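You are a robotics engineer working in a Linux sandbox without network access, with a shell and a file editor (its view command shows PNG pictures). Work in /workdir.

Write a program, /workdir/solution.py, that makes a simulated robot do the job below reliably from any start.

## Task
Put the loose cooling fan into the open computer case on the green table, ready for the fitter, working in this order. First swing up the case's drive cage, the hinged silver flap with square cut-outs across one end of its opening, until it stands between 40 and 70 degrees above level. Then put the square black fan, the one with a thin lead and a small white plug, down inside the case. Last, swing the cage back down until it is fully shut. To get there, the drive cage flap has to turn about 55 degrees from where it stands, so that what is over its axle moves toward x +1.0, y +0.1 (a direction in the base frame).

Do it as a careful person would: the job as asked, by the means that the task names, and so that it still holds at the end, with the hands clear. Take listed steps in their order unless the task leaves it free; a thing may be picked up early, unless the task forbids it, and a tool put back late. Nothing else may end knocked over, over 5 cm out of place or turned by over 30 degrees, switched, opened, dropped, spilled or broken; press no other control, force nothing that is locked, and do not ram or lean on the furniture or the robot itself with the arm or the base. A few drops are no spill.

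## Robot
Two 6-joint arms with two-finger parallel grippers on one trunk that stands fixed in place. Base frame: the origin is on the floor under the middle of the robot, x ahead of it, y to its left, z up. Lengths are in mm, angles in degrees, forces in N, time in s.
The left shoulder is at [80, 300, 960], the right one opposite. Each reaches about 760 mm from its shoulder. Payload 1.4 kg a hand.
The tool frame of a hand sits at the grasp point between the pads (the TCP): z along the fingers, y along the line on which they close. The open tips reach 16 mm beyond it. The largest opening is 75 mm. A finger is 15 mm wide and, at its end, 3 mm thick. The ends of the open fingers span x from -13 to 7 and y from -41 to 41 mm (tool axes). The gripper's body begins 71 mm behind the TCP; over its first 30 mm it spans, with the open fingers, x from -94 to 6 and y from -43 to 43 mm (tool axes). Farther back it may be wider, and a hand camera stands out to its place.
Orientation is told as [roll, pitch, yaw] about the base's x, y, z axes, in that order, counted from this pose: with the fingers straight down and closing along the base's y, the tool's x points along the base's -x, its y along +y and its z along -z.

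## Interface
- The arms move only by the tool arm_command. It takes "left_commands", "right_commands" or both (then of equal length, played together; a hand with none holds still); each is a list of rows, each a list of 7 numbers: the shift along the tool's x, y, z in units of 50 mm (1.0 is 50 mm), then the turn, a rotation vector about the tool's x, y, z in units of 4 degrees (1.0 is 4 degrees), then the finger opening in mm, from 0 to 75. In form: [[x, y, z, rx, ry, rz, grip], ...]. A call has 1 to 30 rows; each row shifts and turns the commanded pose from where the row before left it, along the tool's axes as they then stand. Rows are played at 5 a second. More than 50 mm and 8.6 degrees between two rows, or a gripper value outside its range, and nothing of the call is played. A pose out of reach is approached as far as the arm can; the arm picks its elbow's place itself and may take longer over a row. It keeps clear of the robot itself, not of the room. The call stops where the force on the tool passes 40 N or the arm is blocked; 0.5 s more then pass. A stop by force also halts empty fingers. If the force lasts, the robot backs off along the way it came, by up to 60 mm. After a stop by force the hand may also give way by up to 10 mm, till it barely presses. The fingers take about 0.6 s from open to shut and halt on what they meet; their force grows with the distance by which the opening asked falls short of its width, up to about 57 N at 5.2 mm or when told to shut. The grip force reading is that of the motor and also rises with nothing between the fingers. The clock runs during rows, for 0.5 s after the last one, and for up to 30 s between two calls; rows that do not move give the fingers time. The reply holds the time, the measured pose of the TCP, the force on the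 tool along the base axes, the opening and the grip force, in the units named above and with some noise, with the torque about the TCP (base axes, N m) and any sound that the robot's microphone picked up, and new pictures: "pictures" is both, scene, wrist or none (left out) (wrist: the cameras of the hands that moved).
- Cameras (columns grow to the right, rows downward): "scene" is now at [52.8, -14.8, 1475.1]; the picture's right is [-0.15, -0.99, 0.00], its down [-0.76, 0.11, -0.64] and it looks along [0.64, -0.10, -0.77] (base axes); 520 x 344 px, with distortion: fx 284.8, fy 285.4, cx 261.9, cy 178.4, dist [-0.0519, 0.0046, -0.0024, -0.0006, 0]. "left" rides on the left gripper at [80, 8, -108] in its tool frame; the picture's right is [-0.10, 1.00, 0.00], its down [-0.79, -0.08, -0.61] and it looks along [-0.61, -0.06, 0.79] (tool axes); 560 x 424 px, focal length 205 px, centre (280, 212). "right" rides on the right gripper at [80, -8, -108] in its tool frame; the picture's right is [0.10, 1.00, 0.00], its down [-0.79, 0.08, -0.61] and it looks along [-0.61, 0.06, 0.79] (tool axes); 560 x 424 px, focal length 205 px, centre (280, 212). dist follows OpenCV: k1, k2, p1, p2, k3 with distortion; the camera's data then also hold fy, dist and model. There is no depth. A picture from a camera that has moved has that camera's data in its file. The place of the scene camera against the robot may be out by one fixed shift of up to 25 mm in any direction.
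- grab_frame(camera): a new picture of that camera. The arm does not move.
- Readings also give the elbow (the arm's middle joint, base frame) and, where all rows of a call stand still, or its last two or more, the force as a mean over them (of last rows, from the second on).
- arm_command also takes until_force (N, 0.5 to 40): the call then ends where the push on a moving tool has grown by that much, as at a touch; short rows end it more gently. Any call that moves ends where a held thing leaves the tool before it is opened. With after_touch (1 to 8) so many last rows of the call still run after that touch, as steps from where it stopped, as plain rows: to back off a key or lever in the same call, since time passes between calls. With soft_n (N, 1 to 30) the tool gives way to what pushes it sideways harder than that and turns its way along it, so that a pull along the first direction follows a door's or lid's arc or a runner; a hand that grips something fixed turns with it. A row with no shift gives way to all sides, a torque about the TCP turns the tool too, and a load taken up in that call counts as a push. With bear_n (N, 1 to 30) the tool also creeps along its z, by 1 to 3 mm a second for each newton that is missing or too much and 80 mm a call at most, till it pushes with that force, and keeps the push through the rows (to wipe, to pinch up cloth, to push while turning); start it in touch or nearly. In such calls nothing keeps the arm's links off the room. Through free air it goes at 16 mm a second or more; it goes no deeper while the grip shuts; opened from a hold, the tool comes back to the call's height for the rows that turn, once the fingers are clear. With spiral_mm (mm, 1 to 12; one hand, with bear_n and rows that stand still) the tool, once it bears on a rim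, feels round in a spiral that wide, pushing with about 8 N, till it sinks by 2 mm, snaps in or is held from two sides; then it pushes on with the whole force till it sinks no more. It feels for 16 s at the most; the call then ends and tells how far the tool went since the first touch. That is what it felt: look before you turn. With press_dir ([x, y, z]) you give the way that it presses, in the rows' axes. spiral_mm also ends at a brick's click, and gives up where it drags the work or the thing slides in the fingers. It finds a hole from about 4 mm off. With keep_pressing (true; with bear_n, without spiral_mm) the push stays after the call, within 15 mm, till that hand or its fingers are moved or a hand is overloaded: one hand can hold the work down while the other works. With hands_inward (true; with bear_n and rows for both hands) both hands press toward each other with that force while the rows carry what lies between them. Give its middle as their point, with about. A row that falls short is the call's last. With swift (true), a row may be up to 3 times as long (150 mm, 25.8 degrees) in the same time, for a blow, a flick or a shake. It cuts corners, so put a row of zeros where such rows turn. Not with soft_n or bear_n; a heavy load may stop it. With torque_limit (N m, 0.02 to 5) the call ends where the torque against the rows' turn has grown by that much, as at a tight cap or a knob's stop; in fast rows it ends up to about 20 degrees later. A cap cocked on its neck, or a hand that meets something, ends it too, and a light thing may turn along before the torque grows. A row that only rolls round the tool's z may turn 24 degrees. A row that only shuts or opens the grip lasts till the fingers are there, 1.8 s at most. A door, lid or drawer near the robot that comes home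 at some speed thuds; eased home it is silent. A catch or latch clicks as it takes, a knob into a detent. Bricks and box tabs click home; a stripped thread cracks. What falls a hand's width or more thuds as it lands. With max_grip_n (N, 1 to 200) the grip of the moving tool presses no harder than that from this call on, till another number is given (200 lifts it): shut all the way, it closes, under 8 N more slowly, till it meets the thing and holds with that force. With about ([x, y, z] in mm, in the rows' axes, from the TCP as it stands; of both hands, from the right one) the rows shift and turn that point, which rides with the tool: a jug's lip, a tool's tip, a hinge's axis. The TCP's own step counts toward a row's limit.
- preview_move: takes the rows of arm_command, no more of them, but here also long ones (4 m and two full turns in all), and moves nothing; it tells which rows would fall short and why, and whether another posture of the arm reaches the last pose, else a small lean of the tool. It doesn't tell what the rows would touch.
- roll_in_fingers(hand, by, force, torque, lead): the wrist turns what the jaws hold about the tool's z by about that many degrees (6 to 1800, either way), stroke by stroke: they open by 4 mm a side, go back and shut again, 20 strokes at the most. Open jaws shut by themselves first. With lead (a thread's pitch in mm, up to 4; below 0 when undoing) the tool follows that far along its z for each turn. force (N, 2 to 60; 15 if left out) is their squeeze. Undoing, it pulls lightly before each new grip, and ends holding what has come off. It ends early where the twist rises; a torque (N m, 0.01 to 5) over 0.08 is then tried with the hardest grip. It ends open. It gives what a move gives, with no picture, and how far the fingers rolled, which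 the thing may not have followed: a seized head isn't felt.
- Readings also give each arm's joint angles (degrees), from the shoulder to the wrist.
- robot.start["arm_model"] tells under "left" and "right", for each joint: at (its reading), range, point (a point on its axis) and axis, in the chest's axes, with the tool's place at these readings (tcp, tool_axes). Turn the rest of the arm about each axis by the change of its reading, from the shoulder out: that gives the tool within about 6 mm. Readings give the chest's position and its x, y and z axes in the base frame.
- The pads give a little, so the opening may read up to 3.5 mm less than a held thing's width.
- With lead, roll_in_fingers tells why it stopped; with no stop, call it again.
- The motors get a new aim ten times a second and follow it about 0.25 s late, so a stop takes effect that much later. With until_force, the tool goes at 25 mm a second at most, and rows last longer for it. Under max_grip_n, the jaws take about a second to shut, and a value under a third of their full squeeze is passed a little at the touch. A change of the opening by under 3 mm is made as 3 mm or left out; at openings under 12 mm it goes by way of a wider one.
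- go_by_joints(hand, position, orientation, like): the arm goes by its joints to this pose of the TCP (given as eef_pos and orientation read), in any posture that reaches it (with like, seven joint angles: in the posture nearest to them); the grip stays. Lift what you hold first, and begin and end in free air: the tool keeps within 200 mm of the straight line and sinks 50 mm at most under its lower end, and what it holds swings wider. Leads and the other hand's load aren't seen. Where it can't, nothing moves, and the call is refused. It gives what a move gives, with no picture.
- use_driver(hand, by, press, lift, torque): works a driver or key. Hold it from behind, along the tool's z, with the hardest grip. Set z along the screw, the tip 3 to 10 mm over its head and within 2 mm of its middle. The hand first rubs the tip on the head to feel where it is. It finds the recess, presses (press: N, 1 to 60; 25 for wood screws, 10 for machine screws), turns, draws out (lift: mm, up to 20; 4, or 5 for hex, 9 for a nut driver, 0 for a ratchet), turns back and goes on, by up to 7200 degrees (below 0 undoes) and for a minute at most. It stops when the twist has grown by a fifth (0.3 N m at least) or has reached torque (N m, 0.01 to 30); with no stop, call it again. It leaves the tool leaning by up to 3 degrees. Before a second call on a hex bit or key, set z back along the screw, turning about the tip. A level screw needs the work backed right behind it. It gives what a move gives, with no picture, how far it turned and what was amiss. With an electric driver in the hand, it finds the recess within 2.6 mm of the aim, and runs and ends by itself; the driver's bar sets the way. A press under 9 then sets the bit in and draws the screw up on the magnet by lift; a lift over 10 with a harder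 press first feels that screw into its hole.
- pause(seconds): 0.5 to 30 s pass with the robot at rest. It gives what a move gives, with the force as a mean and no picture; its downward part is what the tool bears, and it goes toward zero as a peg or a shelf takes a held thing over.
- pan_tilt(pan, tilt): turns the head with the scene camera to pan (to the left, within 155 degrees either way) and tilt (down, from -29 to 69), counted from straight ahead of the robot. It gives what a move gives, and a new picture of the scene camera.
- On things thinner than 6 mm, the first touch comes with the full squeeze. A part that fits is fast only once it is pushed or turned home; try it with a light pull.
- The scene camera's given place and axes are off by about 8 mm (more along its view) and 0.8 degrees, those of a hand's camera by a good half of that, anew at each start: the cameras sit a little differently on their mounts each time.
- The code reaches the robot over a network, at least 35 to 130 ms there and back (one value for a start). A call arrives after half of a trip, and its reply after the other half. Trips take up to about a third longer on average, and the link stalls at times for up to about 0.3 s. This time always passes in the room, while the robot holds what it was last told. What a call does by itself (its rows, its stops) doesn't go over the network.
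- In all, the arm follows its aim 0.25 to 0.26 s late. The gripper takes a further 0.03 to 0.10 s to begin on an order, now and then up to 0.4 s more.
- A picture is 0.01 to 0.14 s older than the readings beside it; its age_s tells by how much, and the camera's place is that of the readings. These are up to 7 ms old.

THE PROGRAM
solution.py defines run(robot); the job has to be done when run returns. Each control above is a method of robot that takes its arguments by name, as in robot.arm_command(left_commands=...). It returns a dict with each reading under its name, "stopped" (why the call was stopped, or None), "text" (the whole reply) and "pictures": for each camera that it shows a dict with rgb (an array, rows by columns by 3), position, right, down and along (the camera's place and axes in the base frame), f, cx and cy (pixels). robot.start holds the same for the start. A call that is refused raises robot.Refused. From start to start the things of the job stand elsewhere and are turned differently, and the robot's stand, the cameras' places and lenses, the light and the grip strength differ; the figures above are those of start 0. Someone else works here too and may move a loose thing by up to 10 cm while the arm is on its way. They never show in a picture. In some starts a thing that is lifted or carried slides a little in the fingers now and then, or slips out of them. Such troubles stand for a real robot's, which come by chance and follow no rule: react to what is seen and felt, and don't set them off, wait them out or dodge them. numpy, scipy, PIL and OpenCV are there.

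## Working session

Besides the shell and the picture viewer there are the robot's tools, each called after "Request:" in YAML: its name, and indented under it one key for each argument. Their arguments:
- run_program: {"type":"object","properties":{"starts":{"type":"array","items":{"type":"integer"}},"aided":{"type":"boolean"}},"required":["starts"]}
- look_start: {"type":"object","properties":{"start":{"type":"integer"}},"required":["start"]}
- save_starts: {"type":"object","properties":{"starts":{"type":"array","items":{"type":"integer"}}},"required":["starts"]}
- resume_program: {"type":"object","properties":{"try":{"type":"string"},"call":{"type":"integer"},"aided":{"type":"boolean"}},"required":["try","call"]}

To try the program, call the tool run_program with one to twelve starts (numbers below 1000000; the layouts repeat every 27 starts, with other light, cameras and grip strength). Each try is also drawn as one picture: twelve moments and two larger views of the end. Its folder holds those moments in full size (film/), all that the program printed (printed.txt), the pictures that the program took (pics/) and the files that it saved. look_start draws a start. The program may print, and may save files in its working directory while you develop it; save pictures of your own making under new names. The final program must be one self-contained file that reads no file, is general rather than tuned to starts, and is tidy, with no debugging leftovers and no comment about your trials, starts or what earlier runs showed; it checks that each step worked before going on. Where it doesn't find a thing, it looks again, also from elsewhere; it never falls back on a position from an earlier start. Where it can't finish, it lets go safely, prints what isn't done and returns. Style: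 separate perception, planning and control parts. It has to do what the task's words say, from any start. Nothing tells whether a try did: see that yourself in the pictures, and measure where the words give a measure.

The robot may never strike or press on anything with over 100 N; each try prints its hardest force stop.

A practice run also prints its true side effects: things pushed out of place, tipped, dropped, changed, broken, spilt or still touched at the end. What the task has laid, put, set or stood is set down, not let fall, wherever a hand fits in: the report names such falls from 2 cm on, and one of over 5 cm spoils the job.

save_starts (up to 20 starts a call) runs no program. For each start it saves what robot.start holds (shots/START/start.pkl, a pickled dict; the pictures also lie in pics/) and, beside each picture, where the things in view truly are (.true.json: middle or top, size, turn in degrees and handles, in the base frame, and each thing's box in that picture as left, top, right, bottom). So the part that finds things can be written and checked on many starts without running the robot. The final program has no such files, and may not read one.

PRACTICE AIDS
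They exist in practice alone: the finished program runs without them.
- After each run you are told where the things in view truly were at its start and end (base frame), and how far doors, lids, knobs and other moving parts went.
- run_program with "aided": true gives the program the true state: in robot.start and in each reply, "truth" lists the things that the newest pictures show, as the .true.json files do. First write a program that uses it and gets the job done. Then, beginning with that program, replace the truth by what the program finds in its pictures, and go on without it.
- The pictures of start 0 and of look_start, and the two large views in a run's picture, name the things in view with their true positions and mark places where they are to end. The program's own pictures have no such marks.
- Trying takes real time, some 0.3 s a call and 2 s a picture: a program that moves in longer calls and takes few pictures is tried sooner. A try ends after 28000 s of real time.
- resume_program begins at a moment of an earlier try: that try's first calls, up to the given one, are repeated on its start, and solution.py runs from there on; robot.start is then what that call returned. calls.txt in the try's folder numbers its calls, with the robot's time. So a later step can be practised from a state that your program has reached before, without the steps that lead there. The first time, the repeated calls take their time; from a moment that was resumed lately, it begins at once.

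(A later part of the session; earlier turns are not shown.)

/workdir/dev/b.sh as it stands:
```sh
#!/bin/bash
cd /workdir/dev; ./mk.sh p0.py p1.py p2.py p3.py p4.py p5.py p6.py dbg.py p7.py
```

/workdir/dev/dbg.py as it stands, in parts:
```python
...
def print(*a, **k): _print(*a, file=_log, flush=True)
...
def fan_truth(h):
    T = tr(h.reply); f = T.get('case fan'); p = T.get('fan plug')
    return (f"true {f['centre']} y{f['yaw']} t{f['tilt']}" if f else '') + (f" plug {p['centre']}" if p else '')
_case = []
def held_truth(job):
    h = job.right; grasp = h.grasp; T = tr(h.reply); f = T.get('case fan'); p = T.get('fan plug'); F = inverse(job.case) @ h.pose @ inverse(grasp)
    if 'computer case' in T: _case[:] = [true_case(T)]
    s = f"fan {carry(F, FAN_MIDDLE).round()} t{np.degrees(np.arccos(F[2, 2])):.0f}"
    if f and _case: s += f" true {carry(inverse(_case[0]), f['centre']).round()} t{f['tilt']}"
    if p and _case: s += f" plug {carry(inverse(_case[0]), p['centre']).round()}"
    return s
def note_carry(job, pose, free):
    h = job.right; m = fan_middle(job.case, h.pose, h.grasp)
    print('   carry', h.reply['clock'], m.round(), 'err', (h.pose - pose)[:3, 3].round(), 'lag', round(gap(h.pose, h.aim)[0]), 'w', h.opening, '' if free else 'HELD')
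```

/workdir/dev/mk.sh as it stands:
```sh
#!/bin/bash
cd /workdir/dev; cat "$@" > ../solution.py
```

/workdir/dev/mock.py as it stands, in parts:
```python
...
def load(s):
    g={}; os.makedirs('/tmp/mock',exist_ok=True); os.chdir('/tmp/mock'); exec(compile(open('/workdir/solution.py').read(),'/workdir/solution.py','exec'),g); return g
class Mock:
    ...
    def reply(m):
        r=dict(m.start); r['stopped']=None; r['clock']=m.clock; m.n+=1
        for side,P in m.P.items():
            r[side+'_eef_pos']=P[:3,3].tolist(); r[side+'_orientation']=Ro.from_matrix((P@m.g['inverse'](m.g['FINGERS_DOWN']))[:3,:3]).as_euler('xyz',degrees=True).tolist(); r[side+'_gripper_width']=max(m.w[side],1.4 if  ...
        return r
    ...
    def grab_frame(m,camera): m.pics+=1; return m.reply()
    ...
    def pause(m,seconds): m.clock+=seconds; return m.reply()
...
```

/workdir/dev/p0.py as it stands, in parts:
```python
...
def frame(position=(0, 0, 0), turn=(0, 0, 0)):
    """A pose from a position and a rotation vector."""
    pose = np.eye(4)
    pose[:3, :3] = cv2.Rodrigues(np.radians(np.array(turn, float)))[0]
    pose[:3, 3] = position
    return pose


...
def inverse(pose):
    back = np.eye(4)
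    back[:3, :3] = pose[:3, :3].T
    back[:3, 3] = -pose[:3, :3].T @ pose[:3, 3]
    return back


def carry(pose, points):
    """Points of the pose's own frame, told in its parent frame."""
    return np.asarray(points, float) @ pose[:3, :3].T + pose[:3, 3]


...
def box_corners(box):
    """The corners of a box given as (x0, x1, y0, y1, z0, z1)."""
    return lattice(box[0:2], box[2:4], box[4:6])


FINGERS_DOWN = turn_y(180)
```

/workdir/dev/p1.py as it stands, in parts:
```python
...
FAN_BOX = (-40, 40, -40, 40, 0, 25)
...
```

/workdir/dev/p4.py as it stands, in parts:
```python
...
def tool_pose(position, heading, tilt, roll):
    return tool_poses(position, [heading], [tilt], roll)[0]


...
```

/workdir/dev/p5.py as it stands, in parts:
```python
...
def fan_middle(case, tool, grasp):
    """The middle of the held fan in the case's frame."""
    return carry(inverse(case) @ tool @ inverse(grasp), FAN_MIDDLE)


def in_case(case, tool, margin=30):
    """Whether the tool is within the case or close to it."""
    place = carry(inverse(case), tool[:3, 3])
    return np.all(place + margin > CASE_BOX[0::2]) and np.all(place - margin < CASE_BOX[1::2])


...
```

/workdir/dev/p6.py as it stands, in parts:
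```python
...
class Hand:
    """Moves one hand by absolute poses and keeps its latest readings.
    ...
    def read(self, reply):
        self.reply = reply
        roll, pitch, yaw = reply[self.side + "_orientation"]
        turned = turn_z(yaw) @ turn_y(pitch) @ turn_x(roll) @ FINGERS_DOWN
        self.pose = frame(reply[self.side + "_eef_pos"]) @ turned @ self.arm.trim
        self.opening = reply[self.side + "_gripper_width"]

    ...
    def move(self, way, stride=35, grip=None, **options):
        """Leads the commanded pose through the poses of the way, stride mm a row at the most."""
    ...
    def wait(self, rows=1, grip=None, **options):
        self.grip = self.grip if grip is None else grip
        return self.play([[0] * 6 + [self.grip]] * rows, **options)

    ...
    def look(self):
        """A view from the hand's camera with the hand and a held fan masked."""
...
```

```bash
cd /workdir/dev; python3 - <<'E'
s=open('dbg.py').read()
s=s.replace('''t{f['tilt']}"
    if p and _case''','''t{f['tilt']} z{np.array(f['foot_top_z']) - 780}"
    if p and _case''')
s=s.replace('''def note_carry(job, pose, free):
    h = job.right; m = fan_middle(job.case, h.pose, h.grasp)
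''','''def note_carry(job, pose, free):
    h = job.right; m = fan_middle(job.case, h.pose, h.grasp)
    if h.reply.get('truth') is not None and m[2] < 125 and in_case(job.case, h.pose, 0):
        h.wait(pictures='wrist'); print('     low', held_truth(job), 'foot est', carry(inverse(job.case) @ h.pose @ inverse(h.grasp), box_corners(FAN_BOX))[:, 2].min().round(), 'F', h.reply['right_force'])
''')
s=s.replace('''y{f['yaw']} t{f['tilt']}" if f''','''y{f['yaw']} t{f['tilt']} z{np.array(f['foot_top_z']) - 780}" if f''')
open('dbg.py','w').write(s)
E
./b.sh; grep -n "foot_top" dbg.py | cut -c1-200
```

```text
12:def true_fan(T): f = T['case fan']; return frame((*f['centre'][:2], f['foot_top_z'][1] - 25), (0, 0, f['yaw']))
36:    return (f"true {f['centre']} y{f['yaw']} t{f['tilt']} z{np.array(f['foot_top_z']) - 780}" if f else '') + (f" plug {p['centre']}" if p else '')
42:    if f and _case: s += f" true {carry(inverse(_case[0]), f['centre']).round()} t{f['tilt']} z{np.array(f['foot_top_z']) - 780}"
```

Request:
run_program:
  starts: [6,17,18,24]
  aided: true

```text
start 6: the program ran to its end; ended at 321 s after 186 calls; force stops 0; side effects: none; picture: runs/032_start6/film.png
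truly, at the start (base frame, mm): drive cage flap middle [637.0, 272.0, 932.0], turned to -0.0 degrees (shut 0.0, open 95.0); case fan middle [579.0, 2.0, 794.0], turned 121.0 degrees; computer case middle [550.0, 303.0, 860.0], turned -97.0 degrees; processor fan rotor middle [477.0, 291.0, 844.0], turned to -0.0 degrees (shut 0.0, open 360.0); card slot cover middle [365.0, 216.0, 841.0], turned -97.0 degrees; power supply fan rotor middle [400.0, 444.0, 883.0], turned to 0.0 degrees (shut 0.0, open 360.0); low-profile memory module middle [550.0, 283.0, 805.0], turned -97.0 degrees; fan plug middle [470.0, -104.0, 782.0], turned 180.0 degrees; dust brush middle [677.0, -210.0, 786.0], turned -180.0 degrees; graphics card middle [692.0, -342.0, 787.0], turned -180.0 degrees; fan lead middle [554.0, -45.0, 782.0]; kitchen scale middle [530.0, 620.0, 789.0], turned -90.0 degrees; fan rotor middle [579.0, 2.0, 796.0], turned to 0.0 degrees (shut 0.0, open 360.0); top grey drawer cabinet drawer middle [528.0, -230.0, 537.0], slid to 0.0 (shut 0.0, open 315.0); pass stamp middle [680.0, -30.0, 815.0], turned -100.0 degrees; top blue drawer cabinet drawer middle [528.0, 110.0, 537.0], slid to 0.0 (shut 0.0, open 315.0)
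truly, at the end (base frame, mm): drive cage flap middle [637.0, 272.0, 932.0], turned to -0.0 degrees (shut 0.0, open 95.0); case fan middle [411.0, 203.0, 823.0], turned -11.0 degrees; computer case middle [550.0, 303.0, 860.0], turned -97.0 degrees; card slot cover middle [365.0, 216.0, 841.0], turned -97.0 degrees; processor fan rotor middle [477.0, 291.0, 844.0], turned to 0.0 degrees (shut 0.0, open 360.0); fan rotor middle [410.0, 204.0, 821.0], turned to -101.0 degrees (shut 0.0, open 360.0); fan lead middle [428.0, 190.0, 838.0]; kitchen scale middle [530.0, 620.0, 789.0], turned -90.0 degrees; low-profile memory module middle [550.0, 283.0, 805.0], turned -97.0 degrees; graphics card middle [692.0, -342.0, 787.0], turned -180.0 degrees; dust brush middle [677.0, -210.0, 786.0], turned -180.0 degrees
truly, parts that move: drive cage flap turns from 0 (shut) to 95 (open) degrees: -0 at the start, -0 to 56.7 on the way, -0 at the end; processor fan rotor turns from 0 (shut) to 360 (open) degrees: -0 at the start, -0 to -0 on the way, 0 at the end; power supply fan rotor turns from 0 (shut) to 360 (open) degrees: 0 at the start, 0 to 0 on the way, 0 at the end; fan rotor turns from 0 (shut) to 360 (open) degrees: 0 at the start, -111.8 to 16.9 on the way, -101 at the end; top grey drawer cabinet drawer slides from 0 (shut) to 315 (open) mm: 0 at the start, 0 to 0 on the way, 0 at the end; top blue drawer cabinet drawer slides from 0 (shut) to 315 (open) mm: 0 at the start, 0 to 0 on the way, 0 at the end; kitchen scale tare button slides from 0 (shut) to 2 (open) mm: -0 at the start, -0 to -0 on the way, -0 at the end

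start 17: the program ran to its end; ended at 320 s after 177 calls; force stops 0; side effects: none; picture: runs/032_start17/film.png
truly, at the start (base frame, mm): drive cage flap middle [622.0, 278.0, 932.0], turned to -0.0 degrees (shut 0.0, open 95.0); case fan middle [586.0, -117.0, 794.0], turned 92.0 degrees; computer case middle [534.0, 305.0, 860.0], turned -94.0 degrees; processor fan rotor middle [462.0, 290.0, 844.0], turned to -0.0 degrees (shut 0.0, open 360.0); card slot cover middle [353.0, 209.0, 841.0], turned -94.0 degrees; power supply fan rotor middle [378.0, 439.0, 883.0], turned to 0.0 degrees (shut 0.0, open 360.0); low-profile memory module middle [535.0, 285.0, 805.0], turned -94.0 degrees; fan plug middle [471.0, -105.0, 783.0], turned 171.0 degrees; fan lead middle [551.0, -140.0, 785.0]; fan rotor middle [586.0, -117.0, 795.0], turned to 0.0 degrees (shut 0.0, open 360.0); dust brush middle [677.0, -210.0, 786.0], turned -180.0 degrees; graphics card middle [692.0, -342.0, 787.0], turned -180.0 degrees; kitchen scale middle [530.0, 620.0, 789.0], turned -90.0 degrees; top grey drawer cabinet drawer middle [528.0, -230.0, 537.0], slid to 0.0 (shut 0.0, open 315.0); pass stamp middle [680.0, -30.0, 815.0], turned -100.0 degrees; top blue drawer cabinet drawer middle [528.0, 110.0, 537.0], slid to 0.0 (shut 0.0, open 315.0)
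truly, at the end (base frame, mm): drive cage flap middle [622.0, 278.0, 932.0], turned to -0.0 degrees (shut 0.0, open 95.0); case fan middle [430.0, 204.0, 847.0], turned -94.0 degrees; computer case middle [534.0, 305.0, 860.0], turned -94.0 degrees; power supply fan rotor middle [378.0, 439.0, 883.0], turned to 0.0 degrees (shut 0.0, open 360.0); processor fan rotor middle [462.0, 290.0, 844.0], turned to 0.0 degrees (shut 0.0, open 360.0); card slot cover middle [353.0, 209.0, 841.0], turned -94.0 degrees; fan rotor middle [429.0, 204.0, 847.0], turned to 11.5 degrees (shut 0.0, open 360.0); fan lead middle [431.0, 188.0, 866.0]; kitchen scale middle [530.0, 620.0, 789.0], turned -90.0 degrees; low-profile memory module middle [535.0, 285.0, 805.0], turned -94.0 degrees; graphics card middle [692.0, -342.0, 787.0], turned -180.0 degrees; dust brush middle [677.0, -210.0, 786.0], turned -180.0 degrees
truly, parts that move: drive cage flap turns from 0 (shut) to 95 (open) degrees: -0 at the start, -0 to 55.9 on the way, -0 at the end; processor fan rotor turns from 0 (shut) to 360 (open) degrees: -0 at the start, -0 to -0 on the way, 0 at the end; power supply fan rotor turns from 0 (shut) to 360 (open) degrees: 0 at the start, 0 to 0 on the way, 0 at the end; fan rotor turns from 0 (shut) to 360 (open) degrees: 0 at the start, 0 to 19.8 on the way, 11.5 at the end; top grey drawer cabinet drawer slides from 0 (shut) to 315 (open) mm: 0 at the start, 0 to 0 on the way, 0 at the end; top blue drawer cabinet drawer slides from 0 (shut) to 315 (open) mm: 0 at the start, 0 to 0 on the way, 0 at the end; kitchen scale tare button slides from 0 (shut) to 2 (open) mm: -0 at the start, -0 to -0 on the way, -0 at the end

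start 18: the program ran to its end; ended at 314 s after 186 calls; force stops 0; side effects: none; picture: runs/032_start18/film.png
truly, at the start (base frame, mm): drive cage flap middle [775.0, 111.0, 932.0], turned to -0.0 degrees (shut 0.0, open 95.0); case fan middle [676.0, -173.0, 792.0], turned -58.0 degrees; computer case middle [685.0, 132.0, 860.0], turned -90.0 degrees; power supply fan rotor middle [519.0, 254.0, 883.0], turned to 0.0 degrees (shut 0.0, open 360.0); fan plug middle [570.0, -254.0, 783.0], turned 180.0 degrees; fan lead middle [564.0, -187.0, 782.0]; processor fan rotor middle [614.0, 111.0, 844.0], turned to -0.0 degrees (shut 0.0, open 360.0); card slot cover middle [512.0, 22.0, 841.0], turned -90.0 degrees; kitchen scale middle [630.0, 470.0, 789.0], turned -90.0 degrees; fan rotor middle [676.0, -173.0, 794.0], turned to 0.0 degrees (shut 0.0, open 360.0); low-profile memory module middle [687.0, 112.0, 805.0], turned -90.0 degrees; dust brush middle [777.0, -360.0, 786.0], turned -180.0 degrees; pass stamp middle [780.0, -180.0, 815.0], turned -100.0 degrees; top grey drawer cabinet drawer middle [628.0, -380.0, 537.0], slid to 0.0 (shut 0.0, open 315.0); graphics card middle [792.0, -492.0, 787.0], turned -180.0 degrees
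truly, at the end (base frame, mm): drive cage flap middle [775.0, 111.0, 932.0], turned to -0.0 degrees (shut 0.0, open 95.0); case fan middle [594.0, 30.0, 843.0], turned -88.0 degrees; computer case middle [685.0, 132.0, 860.0], turned -90.0 degrees; power supply fan rotor middle [519.0, 254.0, 883.0], turned to 0.0 degrees (shut 0.0, open 360.0); kitchen scale tare button middle [544.0, 415.0, 799.0], slid to -0.0 (shut 0.0, open 2.0); kitchen scale middle [630.0, 470.0, 789.0], turned -90.0 degrees
truly, parts that move: drive cage flap turns from 0 (shut) to 95 (open) degrees: -0 at the start, -0 to 51.9 on the way, -0 at the end; power supply fan rotor turns from 0 (shut) to 360 (open) degrees: 0 at the start, 0 to 0 on the way, 0 at the end; processor fan rotor turns from 0 (shut) to 360 (open) degrees: -0 at the start, -0 to -0 on the way, -0 at the end; fan rotor turns from 0 (shut) to 360 (open) degrees: 0 at the start, -22.8 to 0 on the way, -22.8 at the end; top grey drawer cabinet drawer slides from 0 (shut) to 315 (open) mm: 0 at the start, 0 to 0 on the way, 0 at the end; kitchen scale tare button slides from 0 (shut) to 2 (open) mm: -0 at the start, -0 to -0 on the way, -0 at the end; top blue drawer cabinet drawer slides from 0 (shut) to 315 (open) mm: 0 at the start, 0 to 0 on the way, 0 at the end; second blue drawer cabinet drawer slides from 0 (shut) to 315 (open) mm: 0 at the start, 0 to 0 on the way, 0 at the end

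start 24: the program ran to its end; ended at 134 s after 76 calls; force stops 0; side effects: none; picture: runs/032_start24/film.png
truly, at the start (base frame, mm): drive cage flap middle [770.0, 144.0, 932.0], turned to -0.0 degrees (shut 0.0, open 95.0); case fan middle [630.0, -125.0, 792.0], turned 68.0 degrees; computer case middle [681.0, 169.0, 860.0], turned -93.0 degrees; power supply fan rotor middle [521.0, 299.0, 883.0], turned to 0.0 degrees (shut 0.0, open 360.0); fan plug middle [620.0, -254.0, 782.0], turned 180.0 degrees; card slot cover middle [503.0, 68.0, 841.0], turned -93.0 degrees; processor fan rotor middle [609.0, 152.0, 844.0], turned to -0.0 degrees (shut 0.0, open 360.0); fan rotor middle [630.0, -125.0, 794.0], turned to -0.0 degrees (shut 0.0, open 360.0); fan lead middle [677.0, -204.0, 782.0]; low-profile memory module middle [682.0, 149.0, 805.0], turned -93.0 degrees; kitchen scale middle [680.0, 470.0, 789.0], turned -90.0 degrees; dust brush middle [827.0, -360.0, 786.0], turned -180.0 degrees
truly, at the end (base frame, mm): drive cage flap middle [791.0, 143.0, 983.0], turned to 54.1 degrees (shut 0.0, open 95.0); case fan middle [597.0, -131.0, 824.0], turned 2.0 degrees; computer case middle [681.0, 169.0, 860.0], turned -93.0 degrees; power supply fan rotor middle [521.0, 299.0, 883.0], turned to 0.0 degrees (shut 0.0, open 360.0); fan plug middle [619.0, -257.0, 782.0], turned -131.0 degrees; fan rotor middle [597.0, -133.0, 824.0], turned to -4.4 degrees (shut 0.0, open 360.0); fan lead middle [608.0, -170.0, 782.0]
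truly, parts that move: drive cage flap turns from 0 (shut) to 95 (open) degrees: -0 at the start, -0 to 54.1 on the way, 54.1 at the end; power supply fan rotor turns from 0 (shut) to 360 (open) degrees: 0 at the start, 0 to 0 on the way, 0 at the end; processor fan rotor turns from 0 (shut) to 360 (open) degrees: -0 at the start, -0 to -0 on the way, 0 at the end; fan rotor turns from 0 (shut) to 360 (open) degrees: -0 at the start, -10.7 to -0 on the way, -4.4 at the end; kitchen scale tare button slides from 0 (shut) to 2 (open) mm: -0 at the start, -0 to -0 on the way, -0 at the end; top blue drawer cabinet drawer slides from 0 (shut) to 315 (open) mm: 0 at the start, 0 to 0 on the way, 0 at the end; top grey drawer cabinet drawer slides from 0 (shut) to 315 (open) mm: 0 at the start, 0 to 0 on the way, 0 at the end; second blue drawer cabinet drawer slides from 0 (shut) to 315 (open) mm: 0 at the start, 0 to 0 on the way, 0 at the end
```

```bash
cd /workdir/runs; for r in 032_start6 032_start17 032_start18 032_start24; do echo $r; grep "clasp\|standing\|STOP\|^down\|^out\|Not\|change\|way in [23]\|HELD\| low" $r/log.txt | cut -c1-170; done; tail -8 032_start24/log.txt | cut -c1-220
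```

```text
032_start6
clasp (25, 38) 55
standing 16 270 0 35 90 [  0. -80.  15.]
clasped 24.2 [-4.   0.8  0.3][-0.2 -0.6  0.1]
way in 360 73 fan [-49. -69. 359.] t117 true [-33. -74. 324.] t114 z[268. 380.] to [-103. -120.   67.]
way in 300 72 fan [-51. -79. 271.] t110 true [-49. -79. 263.] t110 z[206. 320.] to [-101. -123.   66.]
way in 240 70 fan [-75. -89. 239.] t108 true [-74. -92. 231.] t108 z[174. 288.] to [-101. -123.   65.]
     low fan [ -58. -104.  116.] t99 true [ -61. -113.  112.] t99 z[ 61. 163.] foot est 65.0 F [4.9, 5.5, 0.2]
     low fan [ -63. -111.  111.] t98 true [ -66. -121.  107.] t99 z[ 57. 158.] foot est 60.0 F [5.9, 6.3, 0.1]
     low fan [ -70. -120.  107.] t97 true [ -71. -131.  105.] t98 z[ 55. 154.] foot est 58.0 F [0.2, 1.7, -2.3]
     low fan [ -77. -119.  112.] t96 true [ -78. -130.  111.] t97 z[ 63. 160.] foot est 64.0 F [-3.1, -4.6, -0.7]
     low fan [ -88. -121.   85.] t94 true [ -88. -135.   85.] t95 z[ 38. 131.] foot est 38.0 F [-3.3, -4.1, -0.9]
     low fan [ -92. -121.   78.] t93 true [ -93. -134.   79.] t94 z[ 33. 124.] foot est 33.0 F [-4.9, -6.3, -2.4]
     low fan [ -97. -124.   69.] t92 true [ -97. -139.   70.] t93 z[ 27. 114.] foot est 26.0 F [2.7, 1.7, 2.7]
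     low fan [ -97. -122.   69.] t93 true [ -97. -138.   71.] t94 z[ 27. 115.] foot est 25.0 F [1.3, -1.6, 5.8]
     low fan [ -98. -115.   64.] t93 true [ -98. -132.   68.] t94 z[ 25. 111.] foot est 19.0 F [2.9, 2.6, 8.5]
   carry 211.6 [ -98. -115.   64.] err [ 4.  6. 20.] lag 47 w 24.2 HELD
down fan [ -98. -115.   64.] t93 true [ -98. -132.   68.] t94 z[ 25. 111.]
out true [410.0, 203.0, 823.0] y-11.0 t163 z[14. 71.]
change 0.88
032_start17
clasp (25, 38) 47
standing 8 180 0 25 90 [-20.   0.  15.]
clasped 24.3 [-1.3  0.8  1.2][ 0.  -0.1  0.2]
way in 360 76 fan [-78. -60. 361.] t118 true [-82. -60. 365.] t119 z[311. 419.] to [-103. -122.   66.]
way in 300 74 fan [-76. -77. 296.] t117 true [-80. -73. 299.] t115 z[243. 356.] to [-102. -120.   67.]
way in 240 73 fan [-71. -86. 244.] t111 true [-75. -84. 247.] t109 z[190. 304.] to [-102. -122.   66.]
     low fan [ -87. -105.  121.] t97 true [ -88. -102.  122.] t97 z[ 72. 172.] foot est 71.0 F [1.3, 1.9, 1.2]
     low fan [ -87. -112.  119.] t96 true [ -88. -109.  120.] t96 z[ 72. 169.] foot est 70.0 F [-4.0, -4.4, -1.3]
     low fan [ -86. -121.  108.] t95 true [ -86. -118.  109.] t95 z[ 61. 156.] foot est 60.0 F [-5.7, -5.0, -1.6]
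     low fan [ -87. -122.   94.] t95 true [ -86. -119.   95.] t94 z[ 48. 142.] foot est 46.0 F [-4.6, -5.1, -1.1]
     low fan [ -86. -120.   92.] t95 true [ -85. -117.   94.] t95 z[ 46. 141.] foot est 45.0 F [0.2, 0.5, 0.8]
     low fan [ -91. -118.   86.] t94 true [ -88. -117.   87.] t94 z[ 40. 135.] foot est 39.0 F [-0.5, -0.9, 3.4]
     low fan [ -99. -121.   68.] t93 true [ -95. -120.   70.] t93 z[ 25. 115.] foot est 24.0 F [-3.9, -5.6, 3.2]
     low fan [ -99. -120.   68.] t93 true [ -95. -120.   70.] t93 z[ 25. 115.] foot est 23.0 F [-0.4, -3.1, 5.5]
     low fan [ -99. -114.   63.] t93 true [ -95. -117.   69.] t94 z[ 27. 111.] foot est 17.0 F [-4.2, -4.7, 7.3]
   carry 216.8 [ -99. -115.   63.] err [ 3.  6. 17.] lag 49 w 24.3 HELD
down fan [ -99. -114.   63.] t93 true [ -95. -117.   69.] t94 z[ 27. 111.]
out true [430.0, 204.0, 847.0] y-94.0 t91 z[ 18. 115.]
change 0.92
032_start18
clasp (0, 50) 35
standing 23 90 180 45 90 [-20. -20.   0.]
clasped 23.7 [3.1 0.  1.9][-0.   0.2  0.1]
way in 360 50 fan [-69. -60. 376.] t65 true [-70. -61. 379.] t114 z[323. 436.] to [-110. -105.   67.]
way in 300 56 fan [-65. -87. 289.] t69 true [-63. -72. 291.] t108 z[236. 346.] to [-110. -106.   67.]
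way in 240 49 fan [-63. -72. 250.] t72 true [-62. -76. 255.] t105 z[202. 308.] to [-110. -104.   67.]
     low fan [ -94. -103.  124.] t84 true [ -88. -108.  128.] t93 z[ 87. 169.] foot est 82.0 F [2.0, 1.0, 0.2]
     low fan [ -95. -103.  113.] t85 true [ -89. -107.  117.] t92 z[ 76. 159.] foot est 71.0 F [-7.0, -4.4, -1.6]
     low fan [ -96. -103.  104.] t87 true [ -90. -107.  108.] t90 z[ 66. 151.] foot est 61.0 F [-6.0, -4.1, -1.2]
     low fan [ -95. -102.   93.] t87 true [ -89. -106.   97.] t90 z[ 54. 139.] foot est 50.0 F [-1.2, -1.6, -1.2]
     low fan [ -95. -104.   86.] t87 true [ -89. -107.   89.] t90 z[ 47. 132.] foot est 42.0 F [2.2, 1.4, 1.1]
     low fan [-100. -104.   78.] t87 true [ -93. -109.   82.] t90 z[ 39. 125.] foot est 34.0 F [-5.7, -4.3, -1.2]
     low fan [-108. -103.   71.] t89 true [-100. -108.   75.] t89 z[ 30. 119.] foot est 26.0 F [-0.6, -1.6, -0.3]
     low fan [-107. -100.   63.] t89 true [ -99. -105.   67.] t89 z[ 23. 112.] foot est 19.0 F [2.5, 1.0, 2.4]
     low fan [-98. -97.  61.] t88 true [ -90. -102.   66.] t89 z[ 23. 109.] foot est 18.0 F [5.6, 3.6, 4.6]
down fan [-98. -97.  61.] t88 true [ -90. -102.   66.] t89 z[ 23. 109.]
out true [594.0, 30.0, 843.0] y-88.0 t90 z[ 23. 103.]
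change 0.89
032_start24
clasp (25, 32) 59
standing 22 90 180 45 90 [-40. -20. -15.]
Not done: put the fan into the case; shut the drive cage. Reason: the fan stands where the hand can't take it.
out true [597.0, -131.0, 824.0] y2.0 t87 z[ 0. 89.] plug [619.0, -257.0, 782.0]
pinched 1.4 [ 6.   3.6 -0.3] [ -6.2  -4.7 -17.3]
   roll 106.0 [0.6 2.5 5.4] 1.4 true [597.0, -134.0, 841.0] y3.0 t86 z[ 19. 103.]
   roll 107.1 8 [-1.1  0.4  1.7] [ 0.4 -2.8 -2.2] 1.4 true [595.0, -134.0, 830.0] y2.0 t88 z[ 7. 92.]
   roll 108.1 13 [0.  0.2 2.4] [ 0.4 -3.  -4.6] 1.4 true [595.0, -134.0, 826.0] y2.0 t90 z[ 3. 89.]
   roll 109.0 18 [ 0.8 -0.2  4.6] [-0.4 -2.8 -9.2] 1.4 true [597.0, -133.0, 824.0] y2.0 t91 z[ 1. 87.]
  fan fit 9 0.71 240 [ 604.  -112.1  831.4][   3.9 -123.5  128.8] [-6.1  3.4 -9.6][ 2.9  2.2 -3.4] true [597.0, -131.0, 824.0] y2.0 t87 z[ 0. 89.] plug [619.0, -257.0, 782.0]
Not done: put the fan into the case; shut the drive cage. Reason: the fan stands where the hand can't take it.
out true [597.0, -131.0, 824.0] y2.0 t87 z[ 0. 89.] plug [619.0, -257.0, 782.0]
```

```bash
cd /workdir/dev; cat > x8.py <<'E'
def run(robot):
    C = frame((522, 309, 780), (0, 0, 5))
    for i, P in enumerate([tool_pose((-60, 30, 270), -90, 0, 0), tool_pose((10, -20, 250), -120, 10, 60)]):
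        P = C @ P
        rpy = Rotation.from_matrix((P @ inverse(FINGERS_DOWN))[:3, :3]).as_euler('xyz', degrees=True)
        try:
            robot.go_by_joints(hand='left', position=P[:3, 3].tolist(), orientation=rpy.tolist())
        except robot.Refused as e: print(e); continue
        r = robot.grab_frame(camera='left')
        cv2.imwrite(f'l{i}.png', r['pictures']['left']['rgb'][:, :, ::-1])
        print([(t['name'], t['centre'], t.get('tilt'), t.get('foot_top_z')) for t in r.get('truth', []) if 'fan' in t['name']])
E
./mk.sh p0.py p1.py p2.py p3.py p4.py x8.py
```

```text
(no output)
```

Request:
resume_program:
  try: "031_start2"
  call: 125
  aided: true

```text
start 2: the program ran to its end; ended at 228 s after 2 calls; force stops 0; side effects: case fan is still touched; case fan lead is still touched; picture: runs/033_start2/film.png
truly, at the start (base frame, mm): drive cage flap middle [613.0, 296.0, 932.0], turned to -0.0 degrees (shut 0.0, open 95.0); case fan middle [564.0, -46.0, 792.0], turned -151.0 degrees; computer case middle [522.0, 309.0, 860.0], turned -85.0 degrees; processor fan rotor middle [453.0, 283.0, 844.0], turned to -0.0 degrees (shut 0.0, open 360.0); card slot cover middle [358.0, 186.0, 841.0], turned -85.0 degrees; low-profile memory module middle [525.0, 289.0, 805.0], turned -85.0 degrees; fan plug middle [470.0, -104.0, 783.0], turned -180.0 degrees; dust brush middle [677.0, -210.0, 786.0], turned -180.0 degrees; graphics card middle [692.0, -342.0, 787.0], turned -180.0 degrees; fan rotor middle [564.0, -46.0, 794.0], turned to -0.0 degrees (shut 0.0, open 360.0); fan lead middle [502.0, -14.0, 781.0]; top grey drawer cabinet drawer middle [528.0, -230.0, 537.0], slid to 0.0 (shut 0.0, open 315.0); pass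 stamp middle [680.0, -30.0, 815.0], turned -100.0 degrees; top blue drawer cabinet drawer middle [528.0, 110.0, 537.0], slid to 0.0 (shut 0.0, open 315.0)
truly, at the end (base frame, mm): drive cage flap middle [637.0, 298.0, 986.0], turned to 57.9 degrees (shut 0.0, open 95.0); case fan middle [461.0, 190.0, 873.0], turned -84.0 degrees; computer case middle [522.0, 309.0, 860.0], turned -85.0 degrees; processor fan rotor middle [453.0, 283.0, 844.0], turned to -0.0 degrees (shut 0.0, open 360.0); card slot cover middle [358.0, 186.0, 841.0], turned -85.0 degrees; low-profile memory module middle [525.0, 289.0, 805.0], turned -85.0 degrees; power supply fan rotor middle [347.0, 417.0, 883.0], turned to 0.0 degrees (shut 0.0, open 360.0); pass stamp middle [680.0, -30.0, 815.0], turned -100.0 degrees; top blue drawer cabinet drawer middle [528.0, 110.0, 537.0], slid to 0.0 (shut 0.0, open 315.0); kitchen scale middle [530.0, 620.0, 789.0], turned -90.0 degrees
truly, parts that move: drive cage flap turns from 0 (shut) to 95 (open) degrees: -0 at the start, -0 to 58.2 on the way, 57.9 at the end; processor fan rotor turns from 0 (shut) to 360 (open) degrees: -0 at the start, -0 to -0 on the way, -0 at the end; fan rotor turns from 0 (shut) to 360 (open) degrees: -0 at the start, -23.3 to 123.6 on the way, 119.5 at the end; top grey drawer cabinet drawer slides from 0 (shut) to 315 (open) mm: 0 at the start, 0 to 0 on the way, 0 at the end; top blue drawer cabinet drawer slides from 0 (shut) to 315 (open) mm: 0 at the start, 0 to 0 on the way, 0 at the end; power supply fan rotor turns from 0 (shut) to 360 (open) degrees: 0 at the start, 0 to 0 on the way, 0 at the end
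it found no way there; nothing moved
it found no way there; nothing moved
```

```bash
cd /workdir/dev; python3 - <<'E'
import pickle,numpy as np
S=pickle.load(open('/workdir/shots/2/start.pkl','rb'))
open('x8.py','w').write('''
MODEL = %r
def run(robot):
    r = robot.grab_frame(camera='left')
    r2 = robot.pause(seconds=0.5)
    S = dict(r2); S['arm_model'] = MODEL; S['pictures'] = r['pictures']; S['chest position'] = %r; S['chest axes'] = %r
    class R: start = S; arm_command = robot.arm_command
    h = Hand(R, 'left')
    C = frame((522, 309, 780), (0, 0, 5))
    for i, P in enumerate([tool_pose((-60, 30, 290), -50, 0, 40), tool_pose((0, -10, 260), -50, 10, 80)]):
        h.move([C @ P], 15); v = h.look()
        cv2.imwrite(f'l{i}.png', v.rgb[:, :, ::-1])
        print([(t['name'], t['centre'], t.get('tilt'), t.get('foot_top_z')) for t in h.reply.get('truth', []) if 'fan' in t['name']])
''' % (S['arm_model'],S['chest position'],S['chest axes']))
E
./mk.sh p0.py p1.py p2.py p3.py p4.py p5.py p6.py dbg.py x8.py; python3 -c "import ast;ast.parse(open('../solution.py').read())"; grep -c array x8.py
```

```text
0
```

Request:
resume_program:
  try: "031_start2"
  call: 125
  aided: true

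```text
start 2: the program ran to its end; ended at 237 s after 6 calls; force stops 0; side effects: case fan is still touched; case fan lead is still touched; picture: runs/034_start2/film.png
truly, at the start (base frame, mm): drive cage flap middle [613.0, 296.0, 932.0], turned to -0.0 degrees (shut 0.0, open 95.0); case fan middle [564.0, -46.0, 792.0], turned -151.0 degrees; computer case middle [522.0, 309.0, 860.0], turned -85.0 degrees; processor fan rotor middle [453.0, 283.0, 844.0], turned to -0.0 degrees (shut 0.0, open 360.0); card slot cover middle [358.0, 186.0, 841.0], turned -85.0 degrees; low-profile memory module middle [525.0, 289.0, 805.0], turned -85.0 degrees; fan plug middle [470.0, -104.0, 783.0], turned -180.0 degrees; dust brush middle [677.0, -210.0, 786.0], turned -180.0 degrees; graphics card middle [692.0, -342.0, 787.0], turned -180.0 degrees; fan rotor middle [564.0, -46.0, 794.0], turned to -0.0 degrees (shut 0.0, open 360.0); fan lead middle [502.0, -14.0, 781.0]; top grey drawer cabinet drawer middle [528.0, -230.0, 537.0], slid to 0.0 (shut 0.0, open 315.0); pass stamp middle [680.0, -30.0, 815.0], turned -100.0 degrees; top blue drawer cabinet drawer middle [528.0, 110.0, 537.0], slid to 0.0 (shut 0.0, open 315.0)
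truly, at the end (base frame, mm): drive cage flap middle [637.0, 298.0, 986.0], turned to 57.7 degrees (shut 0.0, open 95.0); case fan middle [461.0, 190.0, 873.0], turned -84.0 degrees; computer case middle [522.0, 309.0, 860.0], turned -85.0 degrees; fan rotor middle [463.0, 190.0, 873.0], turned to 119.5 degrees (shut 0.0, open 360.0); fan lead middle [435.0, 164.0, 880.0]; processor fan rotor middle [453.0, 283.0, 844.0], turned to 0.0 degrees (shut 0.0, open 360.0); card slot cover middle [358.0, 186.0, 841.0], turned -85.0 degrees; low-profile memory module middle [525.0, 289.0, 805.0], turned -85.0 degrees; power supply fan rotor middle [347.0, 417.0, 883.0], turned to 0.0 degrees (shut 0.0, open 360.0); pass stamp middle [680.0, -30.0, 815.0], turned -100.0 degrees; top blue drawer cabinet drawer middle [528.0, 110.0, 537.0], slid to 0.0 (shut 0.0, open 315.0); kitchen scale middle [530.0, 620.0, 789.0], turned -90.0 degrees
truly, parts that move: drive cage flap turns from 0 (shut) to 95 (open) degrees: -0 at the start, -0 to 57.9 on the way, 57.7 at the end; processor fan rotor turns from 0 (shut) to 360 (open) degrees: -0 at the start, -0 to -0 on the way, 0 at the end; fan rotor turns from 0 (shut) to 360 (open) degrees: -0 at the start, -0 to 119.5 on the way, 119.5 at the end; top grey drawer cabinet drawer slides from 0 (shut) to 315 (open) mm: 0 at the start, 0 to 0 on the way, 0 at the end; top blue drawer cabinet drawer slides from 0 (shut) to 315 (open) mm: 0 at the start, 0 to 0 on the way, 0 at the end; power supply fan rotor turns from 0 (shut) to 360 (open) degrees: 0 at the start, 0 to 0 on the way, 0 at the end; kitchen scale tare button slides from 0 (shut) to 2 (open) mm: -0 at the start, -0 to -0 on the way, -0 at the end
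```

```bash
cd /workdir/dev; cat ../runs/034_start2/log.txt | cut -c1-300; python3 -c "
import cv2,numpy as np
ims=[cv2.resize((255*(cv2.imread(f'../runs/034_start2/l{i}.png')/255.)**0.7).astype(np.uint8),None,fx=1.5,fy=1.5,interpolation=cv2.INTER_CUBIC) for i in (0,1)]
cv2.imwrite('a.png',np.hstack(ims))"
```

```text
  TEXT 232.5 left hand out of reach, approached as far as the arm can: row 13 (row 13: joint 4 at its end (1 is at the shoulder); short by 12.0 mm and 6.0 degrees)
  TEXT 232.5 left hand out of reach, approached as far as the arm can: row 13 (row 13: joint 4 at its end (1 is at the shoulder); short by 12.0 mm and 6.0 degrees)
STOPPED left None [-3.5, -0.9, -3.6]
[('case fan', [461.0, 190.0, 873.0], 75, [825.0, 921.0]), ('fan lead', [435.0, 164.0, 880.0], None, None), ('processor fan rotor', [453.0, 283.0, 844.0], None, None), ('power supply fan rotor', [347.0, 417.0, 883.0], None, None)]
  TEXT 236.2 left hand out of reach, approached as far as the arm can: row 11 (row 11: joint 4 at its end (1 is at the shoulder); short by 6.0 mm and 3.0 degrees)
  TEXT 236.2 left hand out of reach, approached as far as the arm can: row 11 (row 11: joint 4 at its end (1 is at the shoulder); short by 6.0 mm and 3.0 degrees)
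STOPPED left None [-1.3, 0.1, 0.0]
[('case fan', [461.0, 190.0, 873.0], 75, [824.0, 921.0]), ('fan rotor', [463.0, 190.0, 873.0], None, None), ('fan lead', [435.0, 164.0, 880.0], None, None), ('processor fan rotor', [453.0, 283.0, 844.0], None, None), ('power supply fan rotor', [347.0, 417.0, 883.0], None, None)]
```

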